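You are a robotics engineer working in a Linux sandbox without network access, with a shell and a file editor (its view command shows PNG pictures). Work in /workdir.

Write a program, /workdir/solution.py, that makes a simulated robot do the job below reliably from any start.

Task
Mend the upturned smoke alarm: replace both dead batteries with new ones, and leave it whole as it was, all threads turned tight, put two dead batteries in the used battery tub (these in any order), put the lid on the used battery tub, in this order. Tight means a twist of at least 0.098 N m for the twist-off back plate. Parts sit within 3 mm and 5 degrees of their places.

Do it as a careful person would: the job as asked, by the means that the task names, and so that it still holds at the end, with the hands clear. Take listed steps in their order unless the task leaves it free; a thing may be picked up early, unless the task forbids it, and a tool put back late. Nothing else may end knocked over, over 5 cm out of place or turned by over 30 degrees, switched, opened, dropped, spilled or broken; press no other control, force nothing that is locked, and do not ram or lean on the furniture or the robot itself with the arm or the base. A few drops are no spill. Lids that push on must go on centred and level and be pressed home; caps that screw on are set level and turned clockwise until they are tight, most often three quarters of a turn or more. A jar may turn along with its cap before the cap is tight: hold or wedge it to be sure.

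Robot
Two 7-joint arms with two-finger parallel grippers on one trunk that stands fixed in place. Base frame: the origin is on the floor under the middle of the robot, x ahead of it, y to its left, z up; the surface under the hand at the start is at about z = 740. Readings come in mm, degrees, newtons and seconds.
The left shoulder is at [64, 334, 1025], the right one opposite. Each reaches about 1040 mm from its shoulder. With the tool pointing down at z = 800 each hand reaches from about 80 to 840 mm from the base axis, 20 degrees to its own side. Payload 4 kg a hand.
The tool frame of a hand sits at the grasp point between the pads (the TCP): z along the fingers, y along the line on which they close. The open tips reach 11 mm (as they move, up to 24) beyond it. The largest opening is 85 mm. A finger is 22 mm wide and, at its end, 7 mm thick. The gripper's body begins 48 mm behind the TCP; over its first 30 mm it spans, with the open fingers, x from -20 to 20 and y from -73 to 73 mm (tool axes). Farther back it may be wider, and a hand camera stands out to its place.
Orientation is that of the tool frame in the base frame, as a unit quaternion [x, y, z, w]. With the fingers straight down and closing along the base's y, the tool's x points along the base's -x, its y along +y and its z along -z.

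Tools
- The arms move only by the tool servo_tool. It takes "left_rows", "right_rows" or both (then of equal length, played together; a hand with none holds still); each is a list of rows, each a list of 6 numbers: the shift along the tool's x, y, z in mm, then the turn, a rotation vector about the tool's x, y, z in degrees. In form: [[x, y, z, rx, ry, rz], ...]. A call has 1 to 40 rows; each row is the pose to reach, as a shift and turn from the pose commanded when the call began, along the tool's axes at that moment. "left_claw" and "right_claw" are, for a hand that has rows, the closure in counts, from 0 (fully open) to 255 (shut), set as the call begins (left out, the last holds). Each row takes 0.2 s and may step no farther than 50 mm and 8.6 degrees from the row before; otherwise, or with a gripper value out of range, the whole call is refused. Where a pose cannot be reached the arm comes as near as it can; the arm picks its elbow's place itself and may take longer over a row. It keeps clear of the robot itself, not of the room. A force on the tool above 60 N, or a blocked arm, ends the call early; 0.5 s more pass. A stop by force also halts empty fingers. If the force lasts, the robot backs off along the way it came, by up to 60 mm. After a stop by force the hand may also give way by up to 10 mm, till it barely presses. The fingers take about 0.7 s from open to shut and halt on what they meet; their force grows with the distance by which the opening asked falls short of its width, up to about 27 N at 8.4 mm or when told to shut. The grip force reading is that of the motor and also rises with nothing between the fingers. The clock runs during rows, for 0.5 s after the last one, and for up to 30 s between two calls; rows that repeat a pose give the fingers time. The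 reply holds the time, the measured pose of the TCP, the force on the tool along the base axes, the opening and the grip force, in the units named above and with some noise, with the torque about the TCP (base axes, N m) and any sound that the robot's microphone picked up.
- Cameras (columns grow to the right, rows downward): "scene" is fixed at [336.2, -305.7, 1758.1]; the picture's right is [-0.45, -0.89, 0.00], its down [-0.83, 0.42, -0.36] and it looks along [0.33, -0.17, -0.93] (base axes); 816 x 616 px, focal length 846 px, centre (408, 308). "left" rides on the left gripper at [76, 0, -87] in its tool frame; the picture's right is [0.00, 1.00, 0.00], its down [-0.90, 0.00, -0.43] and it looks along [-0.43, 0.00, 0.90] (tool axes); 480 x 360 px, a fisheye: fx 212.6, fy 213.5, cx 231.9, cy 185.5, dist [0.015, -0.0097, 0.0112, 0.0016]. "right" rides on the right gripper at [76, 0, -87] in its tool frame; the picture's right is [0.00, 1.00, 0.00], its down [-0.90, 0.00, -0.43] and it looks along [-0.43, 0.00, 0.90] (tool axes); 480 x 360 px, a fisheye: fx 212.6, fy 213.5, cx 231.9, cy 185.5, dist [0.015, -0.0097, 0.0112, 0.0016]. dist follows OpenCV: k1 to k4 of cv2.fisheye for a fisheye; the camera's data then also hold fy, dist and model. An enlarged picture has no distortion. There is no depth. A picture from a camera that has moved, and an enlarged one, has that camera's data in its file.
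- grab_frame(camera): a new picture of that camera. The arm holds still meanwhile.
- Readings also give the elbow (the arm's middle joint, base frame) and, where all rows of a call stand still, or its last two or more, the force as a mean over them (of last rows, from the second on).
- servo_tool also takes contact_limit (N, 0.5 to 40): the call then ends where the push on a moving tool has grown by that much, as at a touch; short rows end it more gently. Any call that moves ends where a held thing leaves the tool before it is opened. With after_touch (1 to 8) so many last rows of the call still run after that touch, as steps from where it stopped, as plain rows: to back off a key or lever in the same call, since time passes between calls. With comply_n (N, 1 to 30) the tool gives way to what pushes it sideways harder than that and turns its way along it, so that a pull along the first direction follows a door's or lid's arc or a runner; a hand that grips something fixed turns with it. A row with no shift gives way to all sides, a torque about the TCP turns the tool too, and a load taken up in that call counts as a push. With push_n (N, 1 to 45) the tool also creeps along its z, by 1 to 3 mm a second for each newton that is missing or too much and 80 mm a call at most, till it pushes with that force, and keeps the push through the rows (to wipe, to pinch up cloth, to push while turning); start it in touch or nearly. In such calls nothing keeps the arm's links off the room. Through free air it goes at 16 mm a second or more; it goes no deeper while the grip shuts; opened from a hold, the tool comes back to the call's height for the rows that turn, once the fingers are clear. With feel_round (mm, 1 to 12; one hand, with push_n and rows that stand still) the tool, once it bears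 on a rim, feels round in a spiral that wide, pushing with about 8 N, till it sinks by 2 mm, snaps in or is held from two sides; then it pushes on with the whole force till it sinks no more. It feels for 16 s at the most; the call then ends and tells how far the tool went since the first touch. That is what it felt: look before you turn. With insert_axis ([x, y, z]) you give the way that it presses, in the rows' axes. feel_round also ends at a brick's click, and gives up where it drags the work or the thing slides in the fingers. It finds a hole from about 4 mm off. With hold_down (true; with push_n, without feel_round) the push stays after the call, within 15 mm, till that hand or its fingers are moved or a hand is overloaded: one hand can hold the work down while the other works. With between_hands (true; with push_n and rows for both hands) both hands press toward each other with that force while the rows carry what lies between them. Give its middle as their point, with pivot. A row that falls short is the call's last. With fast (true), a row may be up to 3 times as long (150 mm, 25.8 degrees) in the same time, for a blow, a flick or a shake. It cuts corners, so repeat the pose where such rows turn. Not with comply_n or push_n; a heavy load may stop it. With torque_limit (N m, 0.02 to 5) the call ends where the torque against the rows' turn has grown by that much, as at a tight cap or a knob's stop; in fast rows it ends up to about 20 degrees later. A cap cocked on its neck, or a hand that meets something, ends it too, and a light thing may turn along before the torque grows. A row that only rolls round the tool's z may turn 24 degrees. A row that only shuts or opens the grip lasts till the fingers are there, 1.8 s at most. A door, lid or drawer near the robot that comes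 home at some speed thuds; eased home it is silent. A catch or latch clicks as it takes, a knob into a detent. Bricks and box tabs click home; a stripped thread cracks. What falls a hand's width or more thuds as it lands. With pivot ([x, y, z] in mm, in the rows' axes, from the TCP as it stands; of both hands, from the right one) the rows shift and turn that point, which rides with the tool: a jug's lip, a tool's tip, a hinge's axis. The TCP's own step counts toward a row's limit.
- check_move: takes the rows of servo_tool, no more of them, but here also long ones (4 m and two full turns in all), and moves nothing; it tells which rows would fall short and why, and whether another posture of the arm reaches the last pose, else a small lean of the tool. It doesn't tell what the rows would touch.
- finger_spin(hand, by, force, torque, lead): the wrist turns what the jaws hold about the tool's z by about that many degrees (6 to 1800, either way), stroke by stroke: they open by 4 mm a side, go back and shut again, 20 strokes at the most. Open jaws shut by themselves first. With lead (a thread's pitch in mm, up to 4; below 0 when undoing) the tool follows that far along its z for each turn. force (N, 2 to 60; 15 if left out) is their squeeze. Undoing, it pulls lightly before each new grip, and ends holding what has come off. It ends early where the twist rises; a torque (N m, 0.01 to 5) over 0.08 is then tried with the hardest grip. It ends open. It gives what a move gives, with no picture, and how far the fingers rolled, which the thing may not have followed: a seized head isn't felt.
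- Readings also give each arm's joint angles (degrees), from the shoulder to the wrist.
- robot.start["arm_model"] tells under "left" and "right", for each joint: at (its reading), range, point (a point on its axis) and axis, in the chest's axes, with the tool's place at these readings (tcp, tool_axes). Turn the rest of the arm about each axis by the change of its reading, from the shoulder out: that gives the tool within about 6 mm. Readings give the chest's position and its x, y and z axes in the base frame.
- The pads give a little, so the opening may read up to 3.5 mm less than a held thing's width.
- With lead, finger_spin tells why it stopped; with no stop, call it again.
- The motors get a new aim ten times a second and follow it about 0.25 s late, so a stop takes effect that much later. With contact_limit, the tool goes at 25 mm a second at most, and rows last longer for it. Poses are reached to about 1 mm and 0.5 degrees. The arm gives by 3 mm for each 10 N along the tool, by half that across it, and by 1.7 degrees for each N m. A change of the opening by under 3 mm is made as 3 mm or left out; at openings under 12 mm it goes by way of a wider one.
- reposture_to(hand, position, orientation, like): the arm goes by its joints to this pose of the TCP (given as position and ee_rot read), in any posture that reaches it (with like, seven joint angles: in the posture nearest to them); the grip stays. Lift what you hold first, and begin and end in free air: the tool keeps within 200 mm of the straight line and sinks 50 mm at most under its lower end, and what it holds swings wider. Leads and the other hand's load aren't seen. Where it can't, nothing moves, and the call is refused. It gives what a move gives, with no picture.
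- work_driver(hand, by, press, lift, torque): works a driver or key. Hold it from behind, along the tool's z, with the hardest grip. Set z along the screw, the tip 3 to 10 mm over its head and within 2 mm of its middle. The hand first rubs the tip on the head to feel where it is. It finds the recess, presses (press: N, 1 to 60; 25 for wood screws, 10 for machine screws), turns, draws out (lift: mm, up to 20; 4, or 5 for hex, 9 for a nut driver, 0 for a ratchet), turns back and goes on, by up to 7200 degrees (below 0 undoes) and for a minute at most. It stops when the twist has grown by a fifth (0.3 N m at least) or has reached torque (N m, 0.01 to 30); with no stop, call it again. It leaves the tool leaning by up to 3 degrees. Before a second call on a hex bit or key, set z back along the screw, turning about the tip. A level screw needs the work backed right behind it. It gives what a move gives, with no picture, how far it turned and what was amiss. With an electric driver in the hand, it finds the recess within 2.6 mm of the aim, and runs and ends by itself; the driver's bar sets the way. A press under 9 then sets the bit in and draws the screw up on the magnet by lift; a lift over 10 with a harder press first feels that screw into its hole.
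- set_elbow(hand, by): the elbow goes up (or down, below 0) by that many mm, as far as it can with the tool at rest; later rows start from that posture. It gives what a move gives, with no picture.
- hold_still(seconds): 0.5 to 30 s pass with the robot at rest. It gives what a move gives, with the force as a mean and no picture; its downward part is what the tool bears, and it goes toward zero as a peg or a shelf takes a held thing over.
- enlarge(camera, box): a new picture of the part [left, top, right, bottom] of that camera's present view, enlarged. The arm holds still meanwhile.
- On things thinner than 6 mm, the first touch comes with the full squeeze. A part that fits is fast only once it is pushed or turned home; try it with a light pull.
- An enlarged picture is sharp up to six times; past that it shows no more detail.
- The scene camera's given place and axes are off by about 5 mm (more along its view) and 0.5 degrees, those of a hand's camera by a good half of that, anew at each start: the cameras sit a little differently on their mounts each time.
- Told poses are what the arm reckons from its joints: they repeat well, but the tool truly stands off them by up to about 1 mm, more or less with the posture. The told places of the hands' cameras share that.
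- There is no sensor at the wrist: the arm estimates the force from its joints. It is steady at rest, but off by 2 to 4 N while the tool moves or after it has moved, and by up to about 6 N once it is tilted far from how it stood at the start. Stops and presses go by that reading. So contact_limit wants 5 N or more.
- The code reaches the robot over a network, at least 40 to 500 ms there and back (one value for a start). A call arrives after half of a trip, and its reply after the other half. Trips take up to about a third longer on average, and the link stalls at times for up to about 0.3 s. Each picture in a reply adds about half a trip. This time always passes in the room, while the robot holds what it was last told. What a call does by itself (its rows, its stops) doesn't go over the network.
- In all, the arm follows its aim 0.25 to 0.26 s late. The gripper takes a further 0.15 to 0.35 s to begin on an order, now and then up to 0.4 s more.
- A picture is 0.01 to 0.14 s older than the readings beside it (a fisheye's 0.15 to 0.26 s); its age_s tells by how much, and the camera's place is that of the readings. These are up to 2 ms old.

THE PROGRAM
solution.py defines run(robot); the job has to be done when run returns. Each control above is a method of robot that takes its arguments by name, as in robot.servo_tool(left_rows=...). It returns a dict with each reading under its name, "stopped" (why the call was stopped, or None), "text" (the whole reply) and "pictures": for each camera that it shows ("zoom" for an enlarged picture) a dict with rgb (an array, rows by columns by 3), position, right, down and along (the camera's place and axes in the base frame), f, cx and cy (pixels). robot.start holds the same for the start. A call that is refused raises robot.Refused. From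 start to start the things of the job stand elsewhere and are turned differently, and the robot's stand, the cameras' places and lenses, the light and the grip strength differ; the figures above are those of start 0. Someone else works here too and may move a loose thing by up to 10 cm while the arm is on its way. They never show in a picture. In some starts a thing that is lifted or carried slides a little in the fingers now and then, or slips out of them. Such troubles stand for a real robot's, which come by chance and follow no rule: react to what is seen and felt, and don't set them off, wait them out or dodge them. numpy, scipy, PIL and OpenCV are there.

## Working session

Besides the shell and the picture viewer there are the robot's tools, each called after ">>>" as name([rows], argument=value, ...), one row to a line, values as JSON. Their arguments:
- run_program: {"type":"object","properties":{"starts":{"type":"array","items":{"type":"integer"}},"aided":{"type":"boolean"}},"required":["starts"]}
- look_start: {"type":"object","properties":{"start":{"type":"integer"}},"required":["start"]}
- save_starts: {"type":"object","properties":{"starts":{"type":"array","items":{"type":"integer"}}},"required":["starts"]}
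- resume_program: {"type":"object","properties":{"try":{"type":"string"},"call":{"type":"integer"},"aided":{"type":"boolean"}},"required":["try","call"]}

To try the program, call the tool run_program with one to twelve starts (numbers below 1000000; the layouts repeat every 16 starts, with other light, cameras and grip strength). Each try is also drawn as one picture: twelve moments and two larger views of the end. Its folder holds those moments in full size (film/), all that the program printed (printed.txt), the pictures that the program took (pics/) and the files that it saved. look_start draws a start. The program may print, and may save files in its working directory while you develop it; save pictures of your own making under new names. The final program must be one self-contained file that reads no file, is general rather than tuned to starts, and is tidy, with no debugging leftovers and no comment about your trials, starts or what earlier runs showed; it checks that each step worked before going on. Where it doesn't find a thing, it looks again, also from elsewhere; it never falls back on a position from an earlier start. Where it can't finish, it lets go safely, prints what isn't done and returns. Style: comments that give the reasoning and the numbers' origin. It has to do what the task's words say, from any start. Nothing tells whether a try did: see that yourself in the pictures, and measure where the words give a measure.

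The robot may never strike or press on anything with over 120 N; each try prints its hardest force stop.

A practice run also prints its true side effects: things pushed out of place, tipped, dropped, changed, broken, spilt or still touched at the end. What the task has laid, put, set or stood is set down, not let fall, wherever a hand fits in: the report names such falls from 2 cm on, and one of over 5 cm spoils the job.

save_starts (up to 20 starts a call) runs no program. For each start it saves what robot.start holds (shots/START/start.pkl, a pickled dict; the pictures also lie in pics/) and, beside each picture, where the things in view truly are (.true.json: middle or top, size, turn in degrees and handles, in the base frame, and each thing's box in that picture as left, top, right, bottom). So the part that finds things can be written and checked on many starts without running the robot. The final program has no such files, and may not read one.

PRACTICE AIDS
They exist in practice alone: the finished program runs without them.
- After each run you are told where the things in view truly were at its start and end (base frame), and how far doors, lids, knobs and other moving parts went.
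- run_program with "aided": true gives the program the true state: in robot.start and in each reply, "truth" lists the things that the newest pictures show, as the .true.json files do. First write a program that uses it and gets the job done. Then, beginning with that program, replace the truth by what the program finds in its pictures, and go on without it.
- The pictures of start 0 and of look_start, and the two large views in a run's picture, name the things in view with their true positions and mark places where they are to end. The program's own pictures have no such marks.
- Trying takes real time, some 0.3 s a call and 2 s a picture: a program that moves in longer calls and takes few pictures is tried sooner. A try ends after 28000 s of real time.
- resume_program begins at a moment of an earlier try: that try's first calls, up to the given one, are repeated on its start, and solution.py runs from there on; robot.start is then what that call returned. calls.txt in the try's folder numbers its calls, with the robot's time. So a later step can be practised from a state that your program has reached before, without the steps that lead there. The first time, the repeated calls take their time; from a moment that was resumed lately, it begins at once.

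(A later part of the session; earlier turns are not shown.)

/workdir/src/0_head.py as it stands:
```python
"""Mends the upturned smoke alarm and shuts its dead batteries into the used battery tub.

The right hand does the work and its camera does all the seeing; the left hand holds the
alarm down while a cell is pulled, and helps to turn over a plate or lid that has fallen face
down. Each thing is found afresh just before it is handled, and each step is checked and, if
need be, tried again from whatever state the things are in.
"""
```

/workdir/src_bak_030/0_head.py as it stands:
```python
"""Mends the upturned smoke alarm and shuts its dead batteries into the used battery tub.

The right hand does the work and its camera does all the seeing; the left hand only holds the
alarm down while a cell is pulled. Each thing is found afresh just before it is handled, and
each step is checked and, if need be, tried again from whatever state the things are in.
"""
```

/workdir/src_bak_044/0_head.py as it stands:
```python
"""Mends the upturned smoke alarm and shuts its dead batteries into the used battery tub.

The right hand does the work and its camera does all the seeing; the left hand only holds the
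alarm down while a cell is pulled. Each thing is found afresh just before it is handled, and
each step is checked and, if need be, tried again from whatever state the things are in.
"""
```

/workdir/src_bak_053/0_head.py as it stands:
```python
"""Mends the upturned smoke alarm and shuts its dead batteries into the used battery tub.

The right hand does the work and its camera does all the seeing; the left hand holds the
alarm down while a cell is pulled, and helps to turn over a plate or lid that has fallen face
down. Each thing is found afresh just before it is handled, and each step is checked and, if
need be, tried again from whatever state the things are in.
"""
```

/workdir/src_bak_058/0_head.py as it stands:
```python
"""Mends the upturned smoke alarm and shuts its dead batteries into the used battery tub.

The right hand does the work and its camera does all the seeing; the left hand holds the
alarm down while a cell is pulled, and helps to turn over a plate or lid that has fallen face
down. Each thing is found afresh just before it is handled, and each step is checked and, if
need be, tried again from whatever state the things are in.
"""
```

>>> run_program(starts=[192,196,197,198], aided=true)

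```text
start 192: the program ran to its end; ended at 832 s after 464 calls; force stops 0; side effects: sv tub was pushed out of place; picture: runs/060_start192/film.png
truly, at the start (base frame, mm): fresh battery middle [664.0, -638.0, 751.0], turned -53.0 degrees; fresh battery middle [702.0, -610.0, 751.0], turned 127.0 degrees; twist-off back plate middle [700.0, -420.0, 795.0], turned -90.0 degrees; dead battery middle [715.0, -421.0, 783.0], turned -90.0 degrees; used battery tub top [693.0, -233.0, 744.0], turned 92.0 degrees; used battery tub middle [693.0, -233.0, 758.0], turned 92.0 degrees; orange terminal plug middle [596.0, -41.0, 756.0], turned -90.0 degrees; yellow terminal plug middle [596.0, -93.0, 756.0], turned -90.0 degrees; white terminal plug middle [596.0, 11.0, 756.0], turned -90.0 degrees; blue terminal plug middle [596.0, 63.0, 756.0], turned -90.0 degrees; red fuse carrier middle [654.0, -41.0, 756.0], turned -90.0 degrees; grey relay middle [654.0, 11.0, 758.0], turned -90.0 degrees; red fuse carrier middle [654.0, -93.0, 756.0], turned -90.0 degrees; grey relay middle [654.0, 63.0, 758.0], turned -90.0 degrees; upturned smoke alarm middle [700.0, -420.0, 771.0], turned -90.0 degrees; dark parts holder middle [695.0, -15.0, 748.0], turned -90.0 degrees
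truly, at the end (base frame, mm): fresh battery middle [644.0, -294.0, 751.0], turned -100.0 degrees; fresh battery middle [703.0, -609.0, 751.0], turned 127.0 degrees; twist-off back plate middle [701.0, -419.0, 795.0], turned -90.0 degrees; dead battery middle [715.0, -420.0, 783.0], turned -90.0 degrees; used battery tub top [654.0, -276.0, 744.0], turned 93.0 degrees; used battery tub middle [654.0, -276.0, 758.0], turned 93.0 degrees; red fuse carrier middle [654.0, -93.0, 756.0], turned -90.0 degrees; yellow terminal plug middle [596.0, -93.0, 756.0], turned -90.0 degrees; wing nut middle [712.0, -93.0, 755.0], turned -90.0 degrees; red fuse carrier middle [654.0, -41.0, 756.0], turned -90.0 degrees; green tub lid middle [783.0, -217.0, 745.0], turned -89.0 degrees; orange terminal plug middle [596.0, -41.0, 756.0], turned -90.0 degrees; brass thumb nut middle [712.0, -41.0, 753.0], turned -90.0 degrees; display unit middle [783.0, -67.0, 757.0], turned -90.0 degrees; dark parts holder middle [695.0, -15.0, 748.0], turned -90.0 degrees; grey relay middle [654.0, 11.0, 758.0], turned -90.0 degrees
lies 70 from alarm z747 While trying to get: the right hand doesn't get to [ 631. -410.  784.]
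-> True tub moved 0
lies 44 from tub z746 While trying to get: the right hand doesn't get to [ 729. -212.  769.]
While trying to get: the right hand doesn't get to [ 729. -212.  769.]
While trying to get: the right hand doesn't get to [ 730. -212.  769.]
While trying to get: the right hand doesn't get to [ 738. -249.  785.]
-> True tub moved 4
lies 70 from alarm z746 While trying to get: the right hand doesn't get to [ 635. -443.  785.]
-> True tub moved 3
lies 43 from tub z747 -> True tub moved 30
lies 78 from alarm z747 While trying to get: the right hand doesn't get to [ 634. -459.  785.]
-> True tub moved 30
lies 14 from tub z750 While trying to get: the right hand doesn't get to [ 654. -241.  788.]
While trying to get: the pictures of the new battery don't agree
While trying to get: the pictures of the new battery don't agree
While trying to get: the pictures of the new battery don't agree
While trying to get: the pictures of the new battery don't agree
While trying to get: the pictures of the new battery don't agree
While trying to get: the pictures of the new battery don't agree
-> False tub moved 59

start 196: the program ran to its end; ended at 411 s after 237 calls; force stops 0; side effects: none; picture: runs/060_start196/film.png
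truly, at the start (base frame, mm): fresh battery middle [674.0, -583.0, 751.0], turned -88.0 degrees; fresh battery middle [722.0, -582.0, 751.0], turned 92.0 degrees; twist-off back plate middle [650.0, -420.0, 795.0], turned -90.0 degrees; dead battery middle [664.0, -421.0, 783.0], turned -90.0 degrees; used battery tub top [554.0, -219.0, 744.0], turned 0.0 degrees; used battery tub middle [554.0, -219.0, 758.0], turned 0.0 degrees; orange terminal plug middle [546.0, -41.0, 756.0], turned -90.0 degrees; white terminal plug middle [546.0, 11.0, 756.0], turned -90.0 degrees; yellow terminal plug middle [546.0, -93.0, 756.0], turned -90.0 degrees; blue terminal plug middle [546.0, 63.0, 756.0], turned -90.0 degrees; red fuse carrier middle [604.0, -41.0, 756.0], turned -90.0 degrees; grey relay middle [604.0, 11.0, 758.0], turned -90.0 degrees; red fuse carrier middle [604.0, -93.0, 756.0], turned -90.0 degrees; grey relay middle [604.0, 63.0, 758.0], turned -90.0 degrees; upturned smoke alarm middle [650.0, -420.0, 771.0], turned -90.0 degrees; small clear tray middle [698.0, -582.0, 746.0], turned -88.0 degrees
truly, at the end (base frame, mm): fresh battery middle [542.0, -178.0, 747.0], turned -12.0 degrees; fresh battery middle [722.0, -582.0, 751.0], turned 92.0 degrees; twist-off back plate middle [649.0, -418.0, 798.0], turned -90.0 degrees; dead battery middle [664.0, -419.0, 788.0], turned -90.0 degrees; used battery tub top [563.0, -216.0, 744.0], turned 0.0 degrees; used battery tub middle [563.0, -216.0, 758.0], turned 0.0 degrees; yellow terminal plug middle [546.0, -93.0, 756.0], turned -90.0 degrees; red fuse carrier middle [604.0, -93.0, 756.0], turned -90.0 degrees; orange terminal plug middle [546.0, -41.0, 756.0], turned -90.0 degrees; red fuse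 carrier middle [604.0, -41.0, 756.0], turned -90.0 degrees; wing nut middle [662.0, -93.0, 755.0], turned -90.0 degrees; white terminal plug middle [546.0, 11.0, 756.0], turned -90.0 degrees; upturned smoke alarm middle [651.0, -419.0, 775.0], turned -90.0 degrees; brass thumb nut middle [662.0, -41.0, 753.0], turned -90.0 degrees; grey relay middle [604.0, 11.0, 758.0], turned -90.0 degrees; green tub lid middle [726.0, -290.0, 745.0], turned -99.0 degrees
lies 74 from alarm z747 While trying to get: the right hand doesn't get to [ 580. -399.  785.]
-> True tub moved 0
lies 43 from tub z746 While trying to get: the right hand doesn't get to [ 579. -187.  769.]
While trying to get: the right hand doesn't get to [ 579. -187.  769.]
While trying to get: the right hand doesn't get to [ 579. -187.  769.]
While trying to get: the right hand doesn't get to [ 579. -188.  770.]
While trying to get: the right hand doesn't get to [ 579. -188.  770.]
While trying to get: the right hand doesn't get to [ 579. -187.  769.]
While trying to get: the right hand doesn't get to [ 580. -187.  769.]
-> False tub moved 10

start 197: the program ran to its end; ended at 771 s after 393 calls; force stops 0; side effects: none; picture: runs/060_start197/film.png
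truly, at the start (base frame, mm): fresh battery middle [633.0, -647.0, 751.0], turned -52.0 degrees; fresh battery middle [671.0, -618.0, 751.0], turned 128.0 degrees; twist-off back plate middle [650.0, -420.0, 795.0], turned -90.0 degrees; used battery tub top [408.0, -268.0, 744.0], turned -151.0 degrees; used battery tub middle [408.0, -268.0, 758.0], turned -151.0 degrees; orange terminal plug middle [546.0, -41.0, 756.0], turned -90.0 degrees; yellow terminal plug middle [546.0, -93.0, 756.0], turned -90.0 degrees; white terminal plug middle [546.0, 11.0, 756.0], turned -90.0 degrees; blue terminal plug middle [546.0, 63.0, 756.0], turned -90.0 degrees; red fuse carrier middle [604.0, -41.0, 756.0], turned -90.0 degrees; red fuse carrier middle [604.0, -93.0, 756.0], turned -90.0 degrees; grey relay middle [604.0, 11.0, 758.0], turned -90.0 degrees; grey relay middle [604.0, 63.0, 758.0], turned -90.0 degrees; small clear tray middle [652.0, -632.0, 746.0], turned -52.0 degrees; dark parts holder middle [645.0, -15.0, 748.0], turned -90.0 degrees; brass thumb nut middle [662.0, -41.0, 753.0], turned -90.0 degrees
truly, at the end (base frame, mm): fresh battery middle [404.0, -316.0, 769.0], turned 12.0 degrees; fresh battery middle [510.0, -412.0, 747.0], turned -180.0 degrees; twist-off back plate middle [650.0, -420.0, 795.0], turned -89.0 degrees; dead battery middle [636.0, -421.0, 783.0], turned -89.0 degrees; used battery tub top [374.0, -323.0, 744.0], turned -155.0 degrees; used battery tub middle [374.0, -323.0, 758.0], turned -155.0 degrees; blue terminal plug middle [546.0, 63.0, 756.0], turned -90.0 degrees; white terminal plug middle [546.0, 11.0, 756.0], turned -90.0 degrees; orange terminal plug middle [546.0, -41.0, 756.0], turned -90.0 degrees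; grey relay middle [604.0, 63.0, 758.0], turned -90.0 degrees; grey relay middle [604.0, 11.0, 758.0], turned -90.0 degrees; yellow terminal plug middle [546.0, -93.0, 756.0], turned -90.0 degrees; green tub lid middle [601.0, -221.0, 745.0], turned -61.0 degrees; red fuse carrier middle [604.0, -41.0, 756.0], turned -90.0 degrees; upturned smoke alarm middle [650.0, -420.0, 771.0], turned -89.0 degrees; round buzzer middle [662.0, 63.0, 754.0], turned -90.0 degrees
lies 79 from alarm z747 While trying to get: the right hand doesn't get to [ 573. -441.  785.]
-> True tub moved 0
lies 46 from tub z747 -> True tub moved 65
lies 74 from alarm z747 While trying to get: the right hand doesn't get to [ 576. -415.  784.]
-> True tub moved 65
lies 200 from alarm z751 -> True tub moved 65
lies 70 from alarm z747 While trying to get: the right hand doesn't get to [ 586. -389.  784.]
-> True tub moved 65
lies 100 from tub z747 -> True tub moved 65

start 198: the program ran to its end; ended at 778 s after 443 calls; force stops 0; side effects: none; picture: runs/060_start198/film.png
truly, at the start (base frame, mm): fresh battery middle [736.0, -563.0, 751.0], turned -85.0 degrees; fresh battery middle [784.0, -558.0, 751.0], turned 95.0 degrees; twist-off back plate middle [700.0, -420.0, 795.0], turned -90.0 degrees; dead battery middle [715.0, -421.0, 783.0], turned -90.0 degrees; used battery tub top [618.0, -231.0, 744.0], turned 24.0 degrees; used battery tub middle [618.0, -231.0, 758.0], turned 24.0 degrees; white terminal plug middle [596.0, 11.0, 756.0], turned -90.0 degrees; orange terminal plug middle [596.0, -41.0, 756.0], turned -90.0 degrees; blue terminal plug middle [596.0, 63.0, 756.0], turned -90.0 degrees; yellow terminal plug middle [596.0, -93.0, 756.0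], turned -90.0 degrees; upturned smoke alarm middle [700.0, -420.0, 771.0], turned -90.0 degrees; grey relay middle [654.0, 11.0, 758.0], turned -90.0 degrees; red fuse carrier middle [654.0, -41.0, 756.0], turned -90.0 degrees; grey relay middle [654.0, 63.0, 758.0], turned -90.0 degrees; red fuse carrier middle [654.0, -93.0, 756.0], turned -90.0 degrees; small clear tray middle [760.0, -561.0, 746.0], turned -85.0 degrees
truly, at the end (base frame, mm): fresh battery middle [560.0, -420.0, 747.0], turned 0.0 degrees; fresh battery middle [784.0, -559.0, 751.0], turned 95.0 degrees; twist-off back plate middle [700.0, -420.0, 796.0], turned -90.0 degrees; dead battery middle [715.0, -421.0, 785.0], turned -90.0 degrees; used battery tub top [619.0, -230.0, 744.0], turned 23.0 degrees; used battery tub middle [619.0, -230.0, 758.0], turned 23.0 degrees; yellow terminal plug middle [596.0, -93.0, 756.0], turned -90.0 degrees; red fuse carrier middle [654.0, -93.0, 756.0], turned -90.0 degrees; upturned smoke alarm middle [701.0, -420.0, 773.0], turned -90.0 degrees; orange terminal plug middle [596.0, -41.0, 756.0], turned -90.0 degrees; green tub lid middle [759.0, -300.0, 745.0], turned -109.0 degrees; wing nut middle [712.0, -93.0, 755.0], turned -90.0 degrees; red fuse carrier middle [654.0, -41.0, 756.0], turned -90.0 degrees; white terminal plug middle [596.0, 11.0, 756.0], turned -90.0 degrees; brass thumb nut middle [712.0, -41.0, 753.0], turned -90.0 degrees; grey relay middle [654.0, 11.0, 758.0], turned -90.0 degrees
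lies 73 from alarm z748 While trying to get: the right hand doesn't get to [ 629. -439.  785.]
-> True tub moved 0
lies 38 from tub z747 While trying to get: the right hand doesn't get to [ 595. -275.  769.]
While trying to get: the right hand doesn't get to [ 595. -276.  770.]
While trying to get: the right hand doesn't get to [ 632. -267.  784.]
-> True tub moved 4
lies 73 from alarm z747 While trying to get: the right hand doesn't get to [ 637. -381.  785.]
-> True tub moved 4
lies 37 from tub z747 While trying to get: the right hand doesn't get to [ 596. -196.  785.]
-> True tub moved 1
lies 71 from alarm z747 While trying to get: the right hand doesn't get to [ 631. -439.  785.]
-> True tub moved 1
lies 57 from tub z747 While trying to get: the right hand doesn't get to [ 609. -286.  785.]
-> True tub moved 1
```

```bash
cd /workdir; ls; ls runs | tail -20; cat build.sh; wc -l src/*; diff -r src src_bak_058
```

```text
__pycache__
build.sh
dev
drops.sh
exp.sh
fault.sh
final_candidate_1.py
flip.sh
m0.png
m1.png
m2.png
m3.png
pics
runs
shots
solution.py
src
src_bak_030
src_bak_044
src_bak_053
src_bak_058
stand.sh
start0
v.png
v1.png
053_start182
053_start183
054_start180
055_start180
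056_start180
057_start161
058_start156
059_start181
059_start184
059_start185
059_start186
059_start187
059_start188
059_start189
059_start190
059_start191
060_start192
060_start196
060_start197
060_start198
#!/bin/bash
cd /workdir; cat src/0_head.py src/a_geometry.py src/b_vision.py src/c_arm.py src/d_job.py > solution.py
[ "$1" = dev ] && cat dev/wrap.py >> solution.py
python3 -m py_compile solution.py && (python3 -m pyflakes solution.py 2>/dev/null; wc -l solution.py)
    7 src/0_head.py
  101 src/a_geometry.py
  368 src/b_vision.py
  345 src/c_arm.py
  604 src/d_job.py
 1425 total
diff -r src/d_job.py src_bak_058/d_job.py
97d96
<         self.nudges = 0
138c137
<             if self.on_seat(pose):
---
>             if self.on_seat(pose) or self.nudges >= 3:  # further on, it might shove other things along
140a140
>             self.nudges += 1
141a142
>         self.nudges = 0
147,150d147
<     def neighbour(self, pose):
<         """The alarm or the tub, whichever is nearer: they are tall enough to be in the fingers' way."""
<         return min(self.locked, self.eye.last.get(TUB, self.locked), key=lambda other: apart(other, pose))
< 
152c149
<         """Pushes a thing that the fingers can't get round along axis, away from its neighbour.
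---
>         """Pushes a thing along axis, away from the alarm or the tub, whichever is nearer.
156,157c153
<         if self.nudges >= 3:  # further on, it might shove other things along
<             raise Trouble(f"the {shape.name} can't be pushed free")
---
>         near = min(self.locked, self.eye.last.get(TUB, self.locked), key=lambda other: apart(other, pose))
159c155
<         way *= np.copysign(1, way @ (pose.p - self.neighbour(pose).p))
---
>         way *= np.copysign(1, way @ (pose.p - near.p))
165d160
<         self.nudges += 1
409,413c404,405
<             except Trouble:
<                 if apart(cell, self.neighbour(cell)) < 90 and cell.p[2] < self.eye.table + 15:
<                     self.nudge(shape, cell, cell.R[:, 0], shape.radius + 11, cell.p[2] - 2)
<                     raise
<                 self.grip(shape, cell, goal, higher=3.0)  # if it has rolled, the tray's pegs may be in the way
---
>             except Trouble:  # if it has rolled, the tray's pegs may stand in the jaws' way
>                 self.grip(shape, cell, goal, higher=3.0)
```

```bash
cd /workdir; cat src/0_head.py src/d_job.py
```

```text
"""Mends the upturned smoke alarm and shuts its dead batteries into the used battery tub.

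The right hand does the work and its camera does all the seeing; the left hand holds the
alarm down while a cell is pulled, and helps to turn over a plate or lid that has fallen face
down. Each thing is found afresh just before it is handled, and each step is checked and, if
need be, tried again from whatever state the things are in.
"""
# ---------------------------------------------------------------------------- the job

# width: between the jaws. depth: how far the tips go below the thing's origin, leaving about
# 1.5 mm to what it lies on. wide: the opening to come down with.
Grip = namedtuple("Grip", "width depth wide")
GRIPS = {PLATE: Grip(54.0, 3.2, 63.0), LID: Grip(58.0, 9.0, 72.0),
         NEW_CELL: Grip(14.0, 5.0, 26.0), DEAD_CELL: Grip(14.0, 5.0, 26.0)}

PLATE_SEAT = 5.4  # the plate's top face over the deck's squares
ENTRY = 30.0  # the plate goes on and off this far to the left of locked: the slots' length
BAY_SIDES = (-14.6, 14.6)  # the cells' axes in the deck's frame; they lie 7.5 mm below the squares
TUB_FLOOR = -31.2  # from the rim
LID_HOME = 3.3  # the closed lid's top over the rim
LEFT_PARK = flat([376, 100, 1040], 130)  # out of the right arm's way and its camera's view, turned toward the work


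class Job:
    def __init__(self, robot):
        self.right, self.left = Arm(robot, "right"), Arm(robot, "left")
        self.eye = Eye(robot, self.right)
        self.load, self.held = None, None  # the shape last gripped, and its pose in the hand
        self.amiss = False  # the load was found askew or face down
        self.nudges = 0  # since the last grip
        self.locked = None  # the plate's pose on the whole alarm
        self.deck = None
        self.left_out = False
        self.spot, self.bad_spots = None, []
        self.binned = 0
        self.filled = []  # the bays in which a new cell has snapped in
        self.misfit = self.tight = self.lid_snapped = False

    def steps(self):
        """Each step is a name, an attempt that starts from whatever state it finds, and a check."""
        return [
            ("find and measure the alarm", self.measure_up, lambda: self.locked is not None),
            ("take the back plate off", self.take_plate_off, self.plate_is_off),
            ("put the first dead battery in the tub", self.bin_dead_cell, lambda: self.count_binned() >= 1),
            ("put the second dead battery in the tub", self.bin_dead_cell, lambda: self.count_binned() >= 2),
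            ("fit the first new battery", lambda: self.fill_bay(0), lambda: self.bay_is_filled(0)),
            ("fit the second new battery", lambda: self.fill_bay(1), lambda: self.bay_is_filled(1)),
            ("put the back plate on and twist it tight", self.close_alarm, self.alarm_is_closed),
            ("put the lid on the tub", self.close_tub, self.tub_is_closed)]

    def insist(self, name, attempt, check):
        """Tries a step till its check passes. Gives whether it did."""
        for count in range(7):
            # After twice no luck with one grip, the thing is laid down and taken anew.
            if self.holding and count % 3 == 2 and not self.goes_well(name, self.lay_aside):
                self.withdraw()
            if not self.goes_well(name, attempt):
                self.withdraw()
            if not self.holding and self.goes_well(name, check):
                return True
        return False

    def goes_well(self, name, action):
        """Whether an action neither runs into trouble, which is printed, nor gives False."""
        try:
            result = action()
        except (Trouble, self.right.robot.Refused) as trouble:
            print(f"While trying to {name}: {trouble}")
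            return False
        return result is None or result

    def withdraw(self):
        """Brings both hands clear, noting where a thing that is no longer held was lost."""
        if self.held is not None and not self.holding:
            lost, self.held = self.right.pose * self.held, None
            self.eye.last[self.load] = flat(lost.p, lost.yaw).at_height(self.eye.table + 20)
        self.goes_well("draw back", self.eye.rise)
        self.goes_well("draw back", self.retire_left)

    def finish(self):
        """Sets down whatever is still held, and leaves the hands well clear."""
        for action in (self.lay_aside, self.lay_down_here):
            if self.holding:
                self.goes_well("let go", action)
        self.goes_well("draw back", lambda: self.eye.rise(self.eye.clear + 80))

    # ------------------------------------------------------------------------ handling

    @property
    def holding(self):
        return self.right.width > 0

    def grip(self, shape, pose, goal=None, wide=None, lean=(0, 0, 0), higher=0.0):
        """Comes down over a thing and shuts the jaws on it."""
        grip = GRIPS[shape]
        if pose.tilt < shape.level:
            pose = flat(pose.p, pose.yaw)
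        spin, below = handy_turn(pose, goal or pose), tip(grip.width) - grip.depth + higher
        hand = within_reach(pose.spun(spin).moved(twist=lean).raised(below), below)
        self.eye.travel(hand.raised(18), wide or grip.wide)
        if self.right.feel(hand, 2.0) > 3.5:
            raise Trouble(f"the fingers don't get down beside the {shape.name}")
        self.right.shut(grip.width)
        self.nudges = 0
        # The jaws centre the thing and square it; only its place in their plane and its pitch stay.
        held = self.right.pose.inverse() * pose
        self.load, self.held = shape, flat(held.p * [1, 0, 1], spin).moved(twist=held.lean * [0, 1, 0])

    def fetch(self, shape, goal=None):
        """Gets the plate or the lid into the hand. One that has fallen amiss is first laid down aright."""
        for _ in range(6):
            if not self.holding:
                self.pick_up(shape, goal)
            if self.holding:
                if not self.amiss:
                    return
                self.eye.rise(self.eye.clear + 20)  # its low end may hang that much deeper
                self.lay_aside()
        raise Trouble(f"the {shape.name} can't be got hold of")

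    def pick_up(self, shape, goal):
        """Grips the plate or the lid, and undoes it or turns it over as needed; or just pushes it free."""
        try:
            pose = self.eye.locate(shape, GRIPS[shape].wide, goal=goal)
        except Trouble:
            pose = shape is self.load and self.eye.standing(shape)
            if not pose:
                raise
            # 46 mm up, the fingertips meet its top but pass over the tub.
            self.nudge(shape, pose, pose.R[:, 2], 35, self.eye.table + 46)
            return
        level = pose.tilt < 8
        face_down = level and not shape.face_up(self.eye.look(pose.p, shape.radius + 25), pose)
        self.amiss = face_down or not level
        # For the lower finger to find room, the hand leans sideways by 20 degrees at most. Up to a
        # limit set by its thickness, a steeper thing is gripped as if laid back about its lower edge.
        roll = np.degrees(np.arcsin(pose.R[2, 1]))
        edge = Pose([0, -np.sign(roll) * GRIPS[shape].width / 2, 0])
        laid_back = pose * Pose(edge.p, turn([np.clip(roll, -20, 20) - roll, 0, 0])) * edge.inverse()
        try:
            if abs(roll) > (50 if shape is LID else 27):
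                raise Trouble(f"the {shape.name} leans on its side")
            self.grip(shape, laid_back, goal)
        except Trouble:
            if self.on_seat(pose):
                raise
            self.nudge(shape, pose, pose.R[:, 0], shape.radius + 15, max(pose.p[2] - 15, self.eye.table + 2))
            return
        if self.on_seat(pose):
            self.undo_plate()
        if face_down:
            self.turn_over()

    def neighbour(self, pose):
        """The alarm or the tub, whichever is nearer: they are tall enough to be in the fingers' way."""
        return min(self.locked, self.eye.last.get(TUB, self.locked), key=lambda other: apart(other, pose))

    def nudge(self, shape, pose, axis, behind, height):
        """Pushes a thing that the fingers can't get round along axis, away from its neighbour.

        The shut fingertips come down to height that far behind its middle, and go 55 mm.
        """
        if self.nudges >= 3:  # further on, it might shove other things along
            raise Trouble(f"the {shape.name} can't be pushed free")
        way = unit(axis * [1, 1, 0])
        way *= np.copysign(1, way @ (pose.p - self.neighbour(pose).p))
        hand = flat(pose.p - behind * way, bearing(way) + 90)
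        hand = hand.spun(handy_turn(hand)).at_height(height + tip(0))
        self.eye.travel(within_reach(hand), 0)
        self.right.move(within_reach(hand.moved(55 * way)), 5.0, contact_limit=12)
        self.eye.last[shape] = flat(pose.p + 45 * way, bearing(pose.R[:, 0]))
        self.nudges += 1

    def see_load(self):
        """Measures how the load sits in the fingers, as it may have slid. Gives the view."""
        hand = self.right.pose
        view = self.eye.look((hand * self.held).p, 70)
        pose, agreement = None, 0.35
        for x, z in ((0, 0), (0, -4), (-5, 0), (5, 0)):  # a slide must fit clearly better than none
            other, share = fit([view], self.load, hand * self.held.moved([x, 0, z]), [3, 0.2, 2, 0.2, 3, 0.2])
            if share > agreement + 0.1:
                pose, agreement = other, share
        if pose is None:
            raise Trouble(f"the {self.load.name} doesn't sit as it should in the fingers")
        self.held = hand.inverse() * pose
        return view

    def hand_for(self, target):
        """The hand's pose that brings the load to target."""
        return within_reach(target * self.held.inverse(), -self.held.p[2])

    def either_way(self, target):
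        """Of a target that may as well be half turned, the version that suits the wrist."""
        return target.spun(handy_turn(target * self.held.inverse()))

    def carry(self, target):
        """Brings the load to target.

        The plate crosses the alarm's rim end on and only 14 mm over it: should it fall there,
        it most likely stays face up, with room for the fingers at its sides.
        """
        here, height = self.right.aim * self.held, None
        if self.load is PLATE:
            height = self.eye.table + 90
            if apart(here, target) > 40:
                for place in (here, target):
                    hand = self.hand_for(self.either_way(flat(place.p, bearing(target.p - here.p))))
                    self.eye.travel(hand.at_height(height), height=height)
        self.eye.travel(self.hand_for(target), height=height)

    def lower(self, target, enough):
        """Lowers the load till it bears; gives how far over target it stands."""
        self.right.feel(self.hand_for(target).raised(-8), 8 + enough)
        return self.over(target)

    def over(self, target):
        return (self.right.pose * self.held).p[2] - target.p[2]

    def press(self):
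        """Presses the load down till it snaps home, with 25 N at most. Gives whether it did."""
        for _ in range(18):  # the arm gives about 1.5 mm for 2 N
            if "snap" in self.right.heard or self.right.read("ft_force")[2] > 25:
                break
            self.right.move(self.right.aim.raised(-1.5), 2.0)
        return "snap" in self.right.heard

    def snap_home(self, target, shifts, caught):
        """Lowers the load to target and presses it home. Gives whether it snapped.

        caught is how high it stands where it misses; then the next of the shifts is tried.
        """
        self.right.heard = ""
        for x, y in shifts:
            aside = target * Pose([x, y, 0])
            self.right.go(self.hand_for(aside.raised(caught + 5)), step=10.0)
            height = self.lower(aside, 0.6 * caught)
            if height < -3:  # nothing is there
                break
            if height < 0.6 * caught and self.press():
                return True
        return False

    def put_down(self, opening=None):
        """Lets the load go where it stands, and rises."""
        self.eye.last[self.load], self.held = self.right.pose * self.held, None
        self.right.release(opening or GRIPS[self.load].wide)
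        self.right.go(self.right.aim.raised(20), step=10.0)
        self.eye.rise()

    def lay_aside(self):
        """Lays the load on a bare place of the table."""
        spot, self.spot = self.spot or self.eye.free_spot(self.locked, self.bad_spots), None
        target = self.either_way(spot.raised(self.load.rest))
        self.carry(target.raised(25))
        if self.lower(target, 4) > 7:
            self.bad_spots.append(spot)
            raise Trouble("something lies at the place chosen")
        self.put_down()

    def lay_down_here(self):
        """The last resort: lowers the load onto whatever lies below it."""
        self.lower((self.right.aim * self.held).at_height(self.eye.table + self.load.rest), 100)
        self.put_down()

    # ------------------------------------------------------------------------ the left hand

    def hold_alarm(self):
        """The alarm lies loose in its cradle and weighs less than a cell's clip holds.

        So the shut left fingers press on its rim, leaning 60 degrees to pass under the right hand.
        """
        toward = unit((LEFT_SHOULDER - self.deck.p) * [1, 1, 0])
        rim = flat(self.deck.p + 50 * toward + 4.5 * UP, bearing(toward))
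        touch = (rim * Pose([0, 0, 0], turn([0, 60, 0]))).raised(tip(0))
        self.left_out = True
        self.left.go(touch.raised(50))
        self.left.go(touch.raised(10))
        if not 2 < self.left.feel(touch.raised(-10), 14) < 14:
            raise Trouble("the left fingers don't meet the alarm's rim")
        self.left.play([self.left.aim] * 5, push_n=20, hold_down=True)

    def turn_over(self):
        """The left hand takes the load by one end, rolls half round, and hands it back.

        This is done where both arms reach well, so high that the left camera swings clear of all on
        the table. Starting 30 degrees into the roll keeps the left wrist off its limit.
        """
        width, wide = GRIPS[self.load].width, GRIPS[self.load].wide + 10
        place = flat([480, -280, self.eye.table + 180], 90) * Pose([0, 0, 0], turn([30, 0, 0]))
        hand = self.hand_for(self.either_way(place))
        # The right fingers cover 11 mm to each side of the load's middle; the left tips stop 4 mm short of them.
        end = (place * Pose([15, 0, -self.load.rest / 2], turn([0, 90, 0]))).raised(tip(width))
        self.eye.travel(hand)
        # As the hand comes level the elbow swings out and down; starting it turned inward keeps it off the table.
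        self.left.reposture(LEFT_PARK, [55, 12, 24, 95, -5, 74, 20])
        self.left_out = True
        self.left.go(end.raised(50), wide)
< truncated lines 298-301 >
...and.raised(60))
        self.left.go(end.spun(180))
        self.right.go(hand.raised(-4), step=5.0, contact_limit=10)  # a little deeper, as it may have slid
        self.right.shut(width)
        self.left.release(wide)
        self.retire_left()

    def retire_left(self):
        if self.left.width:  # a handover has failed: the load is let down, its far end first
            self.left.feel(self.left.aim.at_height(self.eye.table).moved(twist=-self.left.aim.lean / 2), 200)
            self.left.release(85)
        if self.left_out:
            self.left.go(self.left.aim.raised(50), step=20.0)
            self.left_out = False
            self.left.go(LEFT_PARK, 0)

    # ------------------------------------------------------------------------ opening the alarm

    def measure_up(self):
        """Finds the alarm, feels the height of its plate, and calibrates the camera on it."""
        self.left.go(LEFT_PARK, 0)
        if not self.eye.overview:
            self.eye.survey(0)
        plate = self.eye.sight(PLATE)[1]
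        plate = flat(plate.p, plate.yaw)
        height = DECK.rest + PLATE_SEAT
        # 18 mm from the middle the shut fingers miss both the middle hole and the ribs.
        hand = (plate.spun(handy_turn(plate)) * Pose([18, 0, 0])).at_height(self.eye.table + height + tip(0))
        self.eye.travel(hand.raised(18), 0)
        if not 5 < self.right.feel(hand.raised(-15), 18) < 30:
            raise Trouble("the plate isn't felt where it is seen")
        top = self.right.pose.p[2] - tip(0)
        self.eye.table = top - height
        self.locked = self.eye.calibrate(plate.at_height(top))

    def on_seat(self, plate):
        """Whether the plate lies right down on the alarm, at whatever turn."""
        return apart(plate, self.locked) < 4 and abs(plate.p[2] - self.locked.p[2]) < 2 and plate.tilt < 3

    def plate_angle(self):
        """How far the held plate is turned to the left of locked."""
        return wrap((self.right.aim * self.held).yaw - self.locked.yaw, 180)

    def take_plate_off(self):
        if not self.holding:
            self.spot = self.eye.free_spot(self.locked, self.bad_spots)
            self.fetch(PLATE, self.locked)
        self.lay_aside()

    def undo_plate(self):
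        """Turns the plate past the slots' end and lifts it a little, watching that the alarm stays.

        A plate that has dropped back onto its seat is caught there; it comes free only when it
        is turned some way in, and then out past where it lay.
        """
        lies = self.plate_angle()
        try:
            if lies > 20:
                self.right.move(self.right.aim.spun(-20), 5.0)
            self.right.move(self.right.aim.spun(max(ENTRY + 5, lies + 2.5) - self.plate_angle()), 5.0)
            self.right.move(self.right.aim.raised(14), 3.0)
            deck = self.locked.raised(-PLATE_SEAT)
            view = self.eye.look(deck.p, 75)
            stays, follows = (search(view, DECK.rim, deck.raised(z), 1, 0.6)[0].score for z in (0, 13))
            # Half hidden, a rim that stays scores about 0.4 more at its old height; a lifted one 0.1 at most.
            if stays - follows < 0.2:
                self.right.move(self.right.aim.raised(-14), 2.0)
                raise Trouble("the alarm comes up with its plate")
        except Trouble:
            if self.holding:
                self.put_down()
            raise

    def plate_is_off(self):
        """The deck's squares show, and the plate lies clear of the alarm."""
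        if apart(self.eye.sight(PLATE)[1], self.locked) < 110:
            return False
        self.eye.last[DECK] = self.locked.raised(-PLATE_SEAT)
        self.see_deck()
        return True

    # ------------------------------------------------------------------------ the cells

    def see_deck(self):
        view, self.deck = self.eye.sight(DECK)
        return view

    def follow_deck(self, view):
        """The alarm has play in its cradle: corrects its pose from a close, partly hidden view."""
        deck, agreement = fit([view], DECK, self.deck, [2, 2, 0, 0, 0, 2])
        if agreement < 0.3:
            raise Trouble("the alarm isn't where it was")
        self.deck = deck

    def bay(self, index):
        """The pose of a cell in that bay, its plus end to the red mark."""
        return self.deck * Pose([0, BAY_SIDES[index], -7.5])

    def bay_lean(self, index):
        """The hand leans 3 degrees toward the middle, so that its outer finger clears the rim."""
        return 3.0 * np.sign(BAY_SIDES[index]) * self.deck.R[:, 0]

    def bay_of(self, cell):
        """The bay that a cell lies in, or None."""
        for index in (0, 1):
            if apart(cell, self.bay(index)) < 5 and abs(wrap(cell.yaw - self.deck.yaw, 180)) < 8:
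                return index
        return None

    def take_cell(self, shape, cell, goal=None):
        """Picks a cell up; if it lies in a bay, pulls it out while the left hand holds the alarm."""
        index = self.bay_of(cell)
        if index is None:
            try:
                self.grip(shape, cell, goal)
            except Trouble:
                if apart(cell, self.neighbour(cell)) < 90 and cell.p[2] < self.eye.table + 15:
                    self.nudge(shape, cell, cell.R[:, 0], shape.radius + 11, cell.p[2] - 2)
                    raise
                self.grip(shape, cell, goal, higher=3.0)  # if it has rolled, the tray's pegs may be in the way
            return
        spin = 180 * round(wrap(cell.yaw - self.deck.yaw) / 180)
        # 17.5 mm open, the 7 mm fingers fit into the 15 mm between the cells.
        self.eye.travel(self.deck.spun(spin + handy_turn(cell, goal or cell)).at_height(self.eye.clear), 17.5)
        self.hold_alarm()
        self.follow_deck(self.eye.look(self.deck.p, 65))
        # The outer finger has 2 mm to its cell but only 0.5 to the alarm's wall: the hand splits the difference.
        inward = -0.8 * np.sign(BAY_SIDES[index]) * self.deck.R[:, 1]
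        self.grip(shape, self.bay(index).spun(spin).moved(inward), goal, 17.5, self.bay_lean(index))
        self.right.move(self.right.aim.moved(12 * UP), 1.5)
        if self.over(self.bay(index)) < 9:
            self.put_down(17.5)
            raise Trouble("the cell doesn't come out of its clip")
        self.eye.rise()
        self.retire_left()

    def bin_dead_cell(self):
        if self.binned >= 2:  # only the look into the tub has failed
            return
        if not self.holding:
            tub = self.eye.sight(TUB)[1]
            view = self.see_deck()
            full = [index for index in (0, 1) if view.shows(DEAD_CELL, self.bay(index))]
            if len(full) + self.binned >= 2:
                self.take_cell(DEAD_CELL, self.bay(full[0]))
            else:  # one was dropped on its way
                stray = self.eye.locate(DEAD_CELL, GRIPS[DEAD_CELL].wide,
                                        lambda cell: apart(cell, tub) > 30 and self.bay_of(cell) not in full)
                self.take_cell(DEAD_CELL, stray)
        # The fingers pass the tub's rim only along its middle. Leaning 8 degrees about that line
        # brings the second cell 3.5 mm toward the emptier side, so that it rolls off the first.
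        view, tub = self.eye.sight(TUB)
        side = min((-1, 1), key=lambda side: self.brown_area(view, tub, side)) if self.binned else 0
        target = self.either_way((tub * Pose([0, 0, 0], turn([8 * side, 0, 0]))).raised(TUB_FLOOR + DEAD_CELL.rest))
        self.carry(target.raised(45))
        # On the other cell it stands 14 mm high, on the rim 31, and on the bare table 4 mm low.
        if not -2 < self.lower(target, 22) < 22:
            raise Trouble("the cell doesn't come to the tub's floor")
        self.put_down(16.0)
        self.binned += 1

    @staticmethod
    def brown_area(view, tub, side):
        """The square mm of dead cells' sleeves that show in one half of the tub."""
        half = tub * Pose([0, 11.5 * side, TUB_FLOOR + DEAD_CELL.rest])
        return view.share(DEAD_CELL.hues, half, (42, 11.5)) * 84 * 23

    def count_binned(self):
        """A sleeve shows about 650 square mm; but one cell may hide another that was let go there."""
        view, tub = self.eye.sight(TUB)
        seen = round(sum(self.brown_area(view, tub, side) for side in (-1, 1)) / 650)
        self.binned = max(seen, self.binned) if seen else 0
        return self.binned

    def fill_bay(self, index):
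        if index not in self.filled:
            self.snap_in(index)
        if "pop" in self.right.heard:  # it has left its clip again
            self.press_cells()

    def snap_in(self, index):
        if not self.holding:
            cell = self.eye.locate(NEW_CELL, GRIPS[NEW_CELL].wide,
                                   lambda cell: self.bay_of(cell) not in self.filled, self.bay(index))
            self.take_cell(NEW_CELL, cell, self.bay(index))
        self.carry(self.bay(index).moved(twist=self.bay_lean(index)).raised(20))
        self.follow_deck(self.eye.look(self.deck.p, 70))
        # The bay leaves 1.2 mm at each end, and the cell may have slid. Caught on the deck, it stands 13 mm high.
        shifts = [(along, 0) for along in (0, -1.2, 1.2, -2.4, 2.4)]
        if not self.snap_home(self.bay(index).moved(twist=self.bay_lean(index)), shifts, 13):
            self.lay_aside()
            raise Trouble("the cell doesn't snap into its bay")
        self.put_down(17.0)
        self.filled.append(index)
        del self.eye.last[NEW_CELL]

    def press_cells(self):
        """Presses on each new cell with the shut fingers, and once more if it pops as they leave it."""
        self.see_deck()
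        for index in self.filled:
            top = self.bay(index).raised(NEW_CELL.rest)
            hand = within_reach(top.spun(handy_turn(top)).raised(tip(0)), tip(0))
            for _ in range(3):
                self.eye.travel(hand.raised(10), 0)
                self.right.heard = ""
                self.right.feel(hand.raised(-8), 11)
                self.press()
                self.right.go(hand.raised(10), step=5.0)
                if "pop" not in self.right.heard:
                    break
            else:
                raise Trouble("a cell doesn't stay in its clip")

    def bay_is_filled(self, index):
        """It has snapped in, and lies there with its plus end to the red mark."""
        if index not in self.filled or "pop" in self.right.heard:
            return False
        view, bay = self.see_deck(), self.bay(index)
        if view.shows(NEW_CELL, bay) and NEW_CELL.front(view, bay) > NEW_CELL.front(view, bay.spun(180)):
            return True
        self.filled.remove(index)
        self.eye.last[NEW_CELL] = bay
        return False

    # ------------------------------------------------------------------------ closing up

    def seat(self):
        """The plate's locked pose on the alarm as that lies now, the same way round as before."""
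        return self.deck.spun(180 * round(wrap(self.locked.yaw - self.deck.yaw) / 180)).raised(PLATE_SEAT)

    def close_alarm(self):
        """A cell that has snapped in with one end high meets the plate: the cell then pops out of
        its clip, or the plate locks at a wrong turn. So after either, the cells are pressed level.
        """
        self.tight = False
        if self.misfit:
            self.take_plate_off()
            self.press_cells()
            self.misfit = False
        self.seat_plate()
        plate = self.eye.locate(PLATE, GRIPS[PLATE].wide)
        if not self.on_seat(plate) or not -5 < wrap(plate.yaw - self.locked.yaw) < ENTRY + 8:
            raise Trouble("the plate doesn't lie on its seat")
        self.misfit = True  # till the check shows otherwise, which ends the step
        if "pop" in self.right.heard:
            raise Trouble("a cell has popped out of its clip")
        self.lock_plate(plate)

    def seat_plate(self):
        self.fetch(PLATE, self.seat().spun(ENTRY))
        self.carry(self.seat().spun(ENTRY).raised(12))
        # Plate and rim in one picture: the camera's remaining error drops out of their offset.
        self.deck = fit([self.see_load()], DECK.rim, self.deck, [1, 1, 0, 0, 0, 0])[0]
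        target = self.seat().spun(ENTRY)
        self.right.go(self.hand_for(target.raised(7)))
        if self.lower(target, 2) > 2:  # it rests on the studs or the guides, which stand 4 mm high
            self.right.play([self.right.aim] * 3, push_n=10, feel_round=3)
            self.see_load()
            if self.over(target) > 2:
                raise Trouble("the plate doesn't drop over the studs")
        self.put_down()

    def lock_plate(self, plate):
        """Twists to 0.45 N m: the 0.098 asked, with room for twice the torque estimate's scatter."""
        self.grip(PLATE, plate, self.locked)
        try:
            twists = [self.right.read("ft_torque")[2]]
            while not self.tight and self.plate_angle() > -10:  # at the stop, 0.6 degrees add 0.3 N m
                self.right.move(self.right.aim.spun(-np.clip(self.plate_angle() - 1, 0.6, 7)), 5.0)
                twists.append(self.right.read("ft_torque")[2])
                self.tight = twists[-1] - np.median(twists[:-1]) > 0.45
        finally:
            if self.holding:
                self.put_down()

    def alarm_is_closed(self):
        """The twist was felt, nothing has come loose, and the plate sits as it did at the start."""
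        if not self.tight or "pop" in self.right.heard:
            return False
        plate = self.eye.locate(PLATE, GRIPS[PLATE].wide)
        # The twist takes the whole alarm through its 2 degrees of play in the cradle; 3.5 is within the task's 5.
        return self.on_seat(plate) and abs(wrap(plate.yaw - self.locked.yaw) + 2) < 3.5

    def close_tub(self):
        if self.lid_snapped:  # only the look at it has failed; lifting it would lift the tub
            return
        self.fetch(LID)
        target = self.either_way(self.eye.sight(TUB)[1].raised(LID_HOME))
        self.carry(target.raised(20))
        self.see_load()
        # The lid has under 1 mm of play. On the rim instead of round it, it stands 8 mm high.
        if not self.snap_home(target, [(0, 0), (0, 0.8), (0, -0.8), (0.8, 0), (-0.8, 0)], 8):
            raise Trouble("the lid doesn't snap on")
        self.lid_snapped = True
        self.put_down()

    def tub_is_closed(self):
        """It has snapped, and stands less than half as high over home as it would on the rim."""
        if self.lid_snapped:
            lid = self.eye.locate(LID, GRIPS[LID].wide)
            self.lid_snapped = abs(lid.p[2] - self.eye.table - TUB.rest - LID_HOME) < 4
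        return self.lid_snapped


def run(robot):
    job = Job(robot)
    steps = job.steps()
    while steps and job.insist(*steps[0]):
        steps.pop(0)
    job.finish()
    print("Not done: " + "; ".join(step[0] for step in steps) if steps else "The job is done.")
```

```bash
cd /workdir; cat dev/cells.py; for s in 192 196 197 198; do echo == $s; cat runs/060_start$s/printed.txt | head -60; done
```

```text
# ======================================================================== DEV ONLY: a cell laid close to the alarm or the tub
def _run(robot):
    import os
    rng = np.random.default_rng(int.from_bytes(os.urandom(4), 'little'))
    job = Job(robot); steps = job.steps()
    for s in steps[:1]: job.insist(*s)
    job.deck = job.locked.raised(-PLATE_SEAT); tub = job.eye.sight(TUB)[1]
    def take():
        if not job.holding: job.take_cell(NEW_CELL, job.eye.locate(NEW_CELL, 26.0))
    for k in range(6):
        try:
            take()
            if k % 2:
                side = rng.choice([-1, 1]); at = tub * flat([rng.uniform(-35, 35), side * rng.uniform(38, 44), 0], rng.uniform(-15, 15))
                if apart(at, job.locked) < 110: at = tub * flat([0, -side * 42, 0], 0)
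            else:
                at = flat(job.locked.p, rng.uniform(150, 210)) * flat([rng.uniform(70, 78), rng.uniform(-5, 5), 0], 90 + rng.uniform(-12, 12))
            job.carry(job.either_way(at.at_height(job.eye.table + 64 if k % 2 == 0 else job.eye.table + 45)))
            job.right.width = 0; job.right.play([job.right.aim], 19); job.right.play([job.right.aim] * 3)
            job.withdraw(); n = _S['n']; done = []
            cell = job.eye.locate(NEW_CELL, 26.0)
            print('lies %.0f from %s z%.0f' % (apart(cell, job.neighbour(cell)), 'alarm' if job.neighbour(cell) is job.locked else 'tub', cell.p[2]), end=' ')
            ok = job.insist('get', lambda: (take(), job.lay_aside(), done.append(1)), lambda: bool(done))
            job.bad_spots = []
            print('->', ok, 'tub moved', round(apart(tub, job.eye.sight(TUB)[1])))
            if not ok: break
        except Trouble as e:
            print('TROUBLE', e); job.withdraw()
    job.finish()
== 192
lies 70 from alarm z747 While trying to get: the right hand doesn't get to [ 631. -410.  784.]
-> True tub moved 0
lies 44 from tub z746 While trying to get: the right hand doesn't get to [ 729. -212.  769.]
While trying to get: the right hand doesn't get to [ 729. -212.  769.]
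While trying to get: the right hand doesn't get to [ 730. -212.  769.]
While trying to get: the right hand doesn't get to [ 738. -249.  785.]
-> True tub moved 4
lies 70 from alarm z746 While trying to get: the right hand doesn't get to [ 635. -443.  785.]
-> True tub moved 3
lies 43 from tub z747 -> True tub moved 30
lies 78 from alarm z747 While trying to get: the right hand doesn't get to [ 634. -459.  785.]
-> True tub moved 30
lies 14 from tub z750 While trying to get: the right hand doesn't get to [ 654. -241.  788.]
While trying to get: the pictures of the new battery don't agree
While trying to get: the pictures of the new battery don't agree
While trying to get: the pictures of the new battery don't agree
While trying to get: the pictures of the new battery don't agree
While trying to get: the pictures of the new battery don't agree
While trying to get: the pictures of the new battery don't agree
-> False tub moved 59
== 196
lies 74 from alarm z747 While trying to get: the right hand doesn't get to [ 580. -399.  785.]
-> True tub moved 0
lies 43 from tub z746 While trying to get: the right hand doesn't get to [ 579. -187.  769.]
While trying to get: the right hand doesn't get to [ 579. -187.  769.]
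While trying to get: the right hand doesn't get to [ 579. -187.  769.]
While trying to get: the right hand doesn't get to [ 579. -188.  770.]
While trying to get: the right hand doesn't get to [ 579. -188.  770.]
While trying to get: the right hand doesn't get to [ 579. -187.  769.]
While trying to get: the right hand doesn't get to [ 580. -187.  769.]
-> False tub moved 10
== 197
lies 79 from alarm z747 While trying to get: the right hand doesn't get to [ 573. -441.  785.]
-> True tub moved 0
lies 46 from tub z747 -> True tub moved 65
lies 74 from alarm z747 While trying to get: the right hand doesn't get to [ 576. -415.  784.]
-> True tub moved 65
lies 200 from alarm z751 -> True tub moved 65
lies 70 from alarm z747 While trying to get: the right hand doesn't get to [ 586. -389.  784.]
-> True tub moved 65
lies 100 from tub z747 -> True tub moved 65
== 198
lies 73 from alarm z748 While trying to get: the right hand doesn't get to [ 629. -439.  785.]
-> True tub moved 0
lies 38 from tub z747 While trying to get: the right hand doesn't get to [ 595. -275.  769.]
While trying to get: the right hand doesn't get to [ 595. -276.  770.]
While trying to get: the right hand doesn't get to [ 632. -267.  784.]
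-> True tub moved 4
lies 73 from alarm z747 While trying to get: the right hand doesn't get to [ 637. -381.  785.]
-> True tub moved 4
lies 37 from tub z747 While trying to get: the right hand doesn't get to [ 596. -196.  785.]
-> True tub moved 1
lies 71 from alarm z747 While trying to get: the right hand doesn't get to [ 631. -439.  785.]
-> True tub moved 1
lies 57 from tub z747 While trying to get: the right hand doesn't get to [ 609. -286.  785.]
-> True tub moved 1
```

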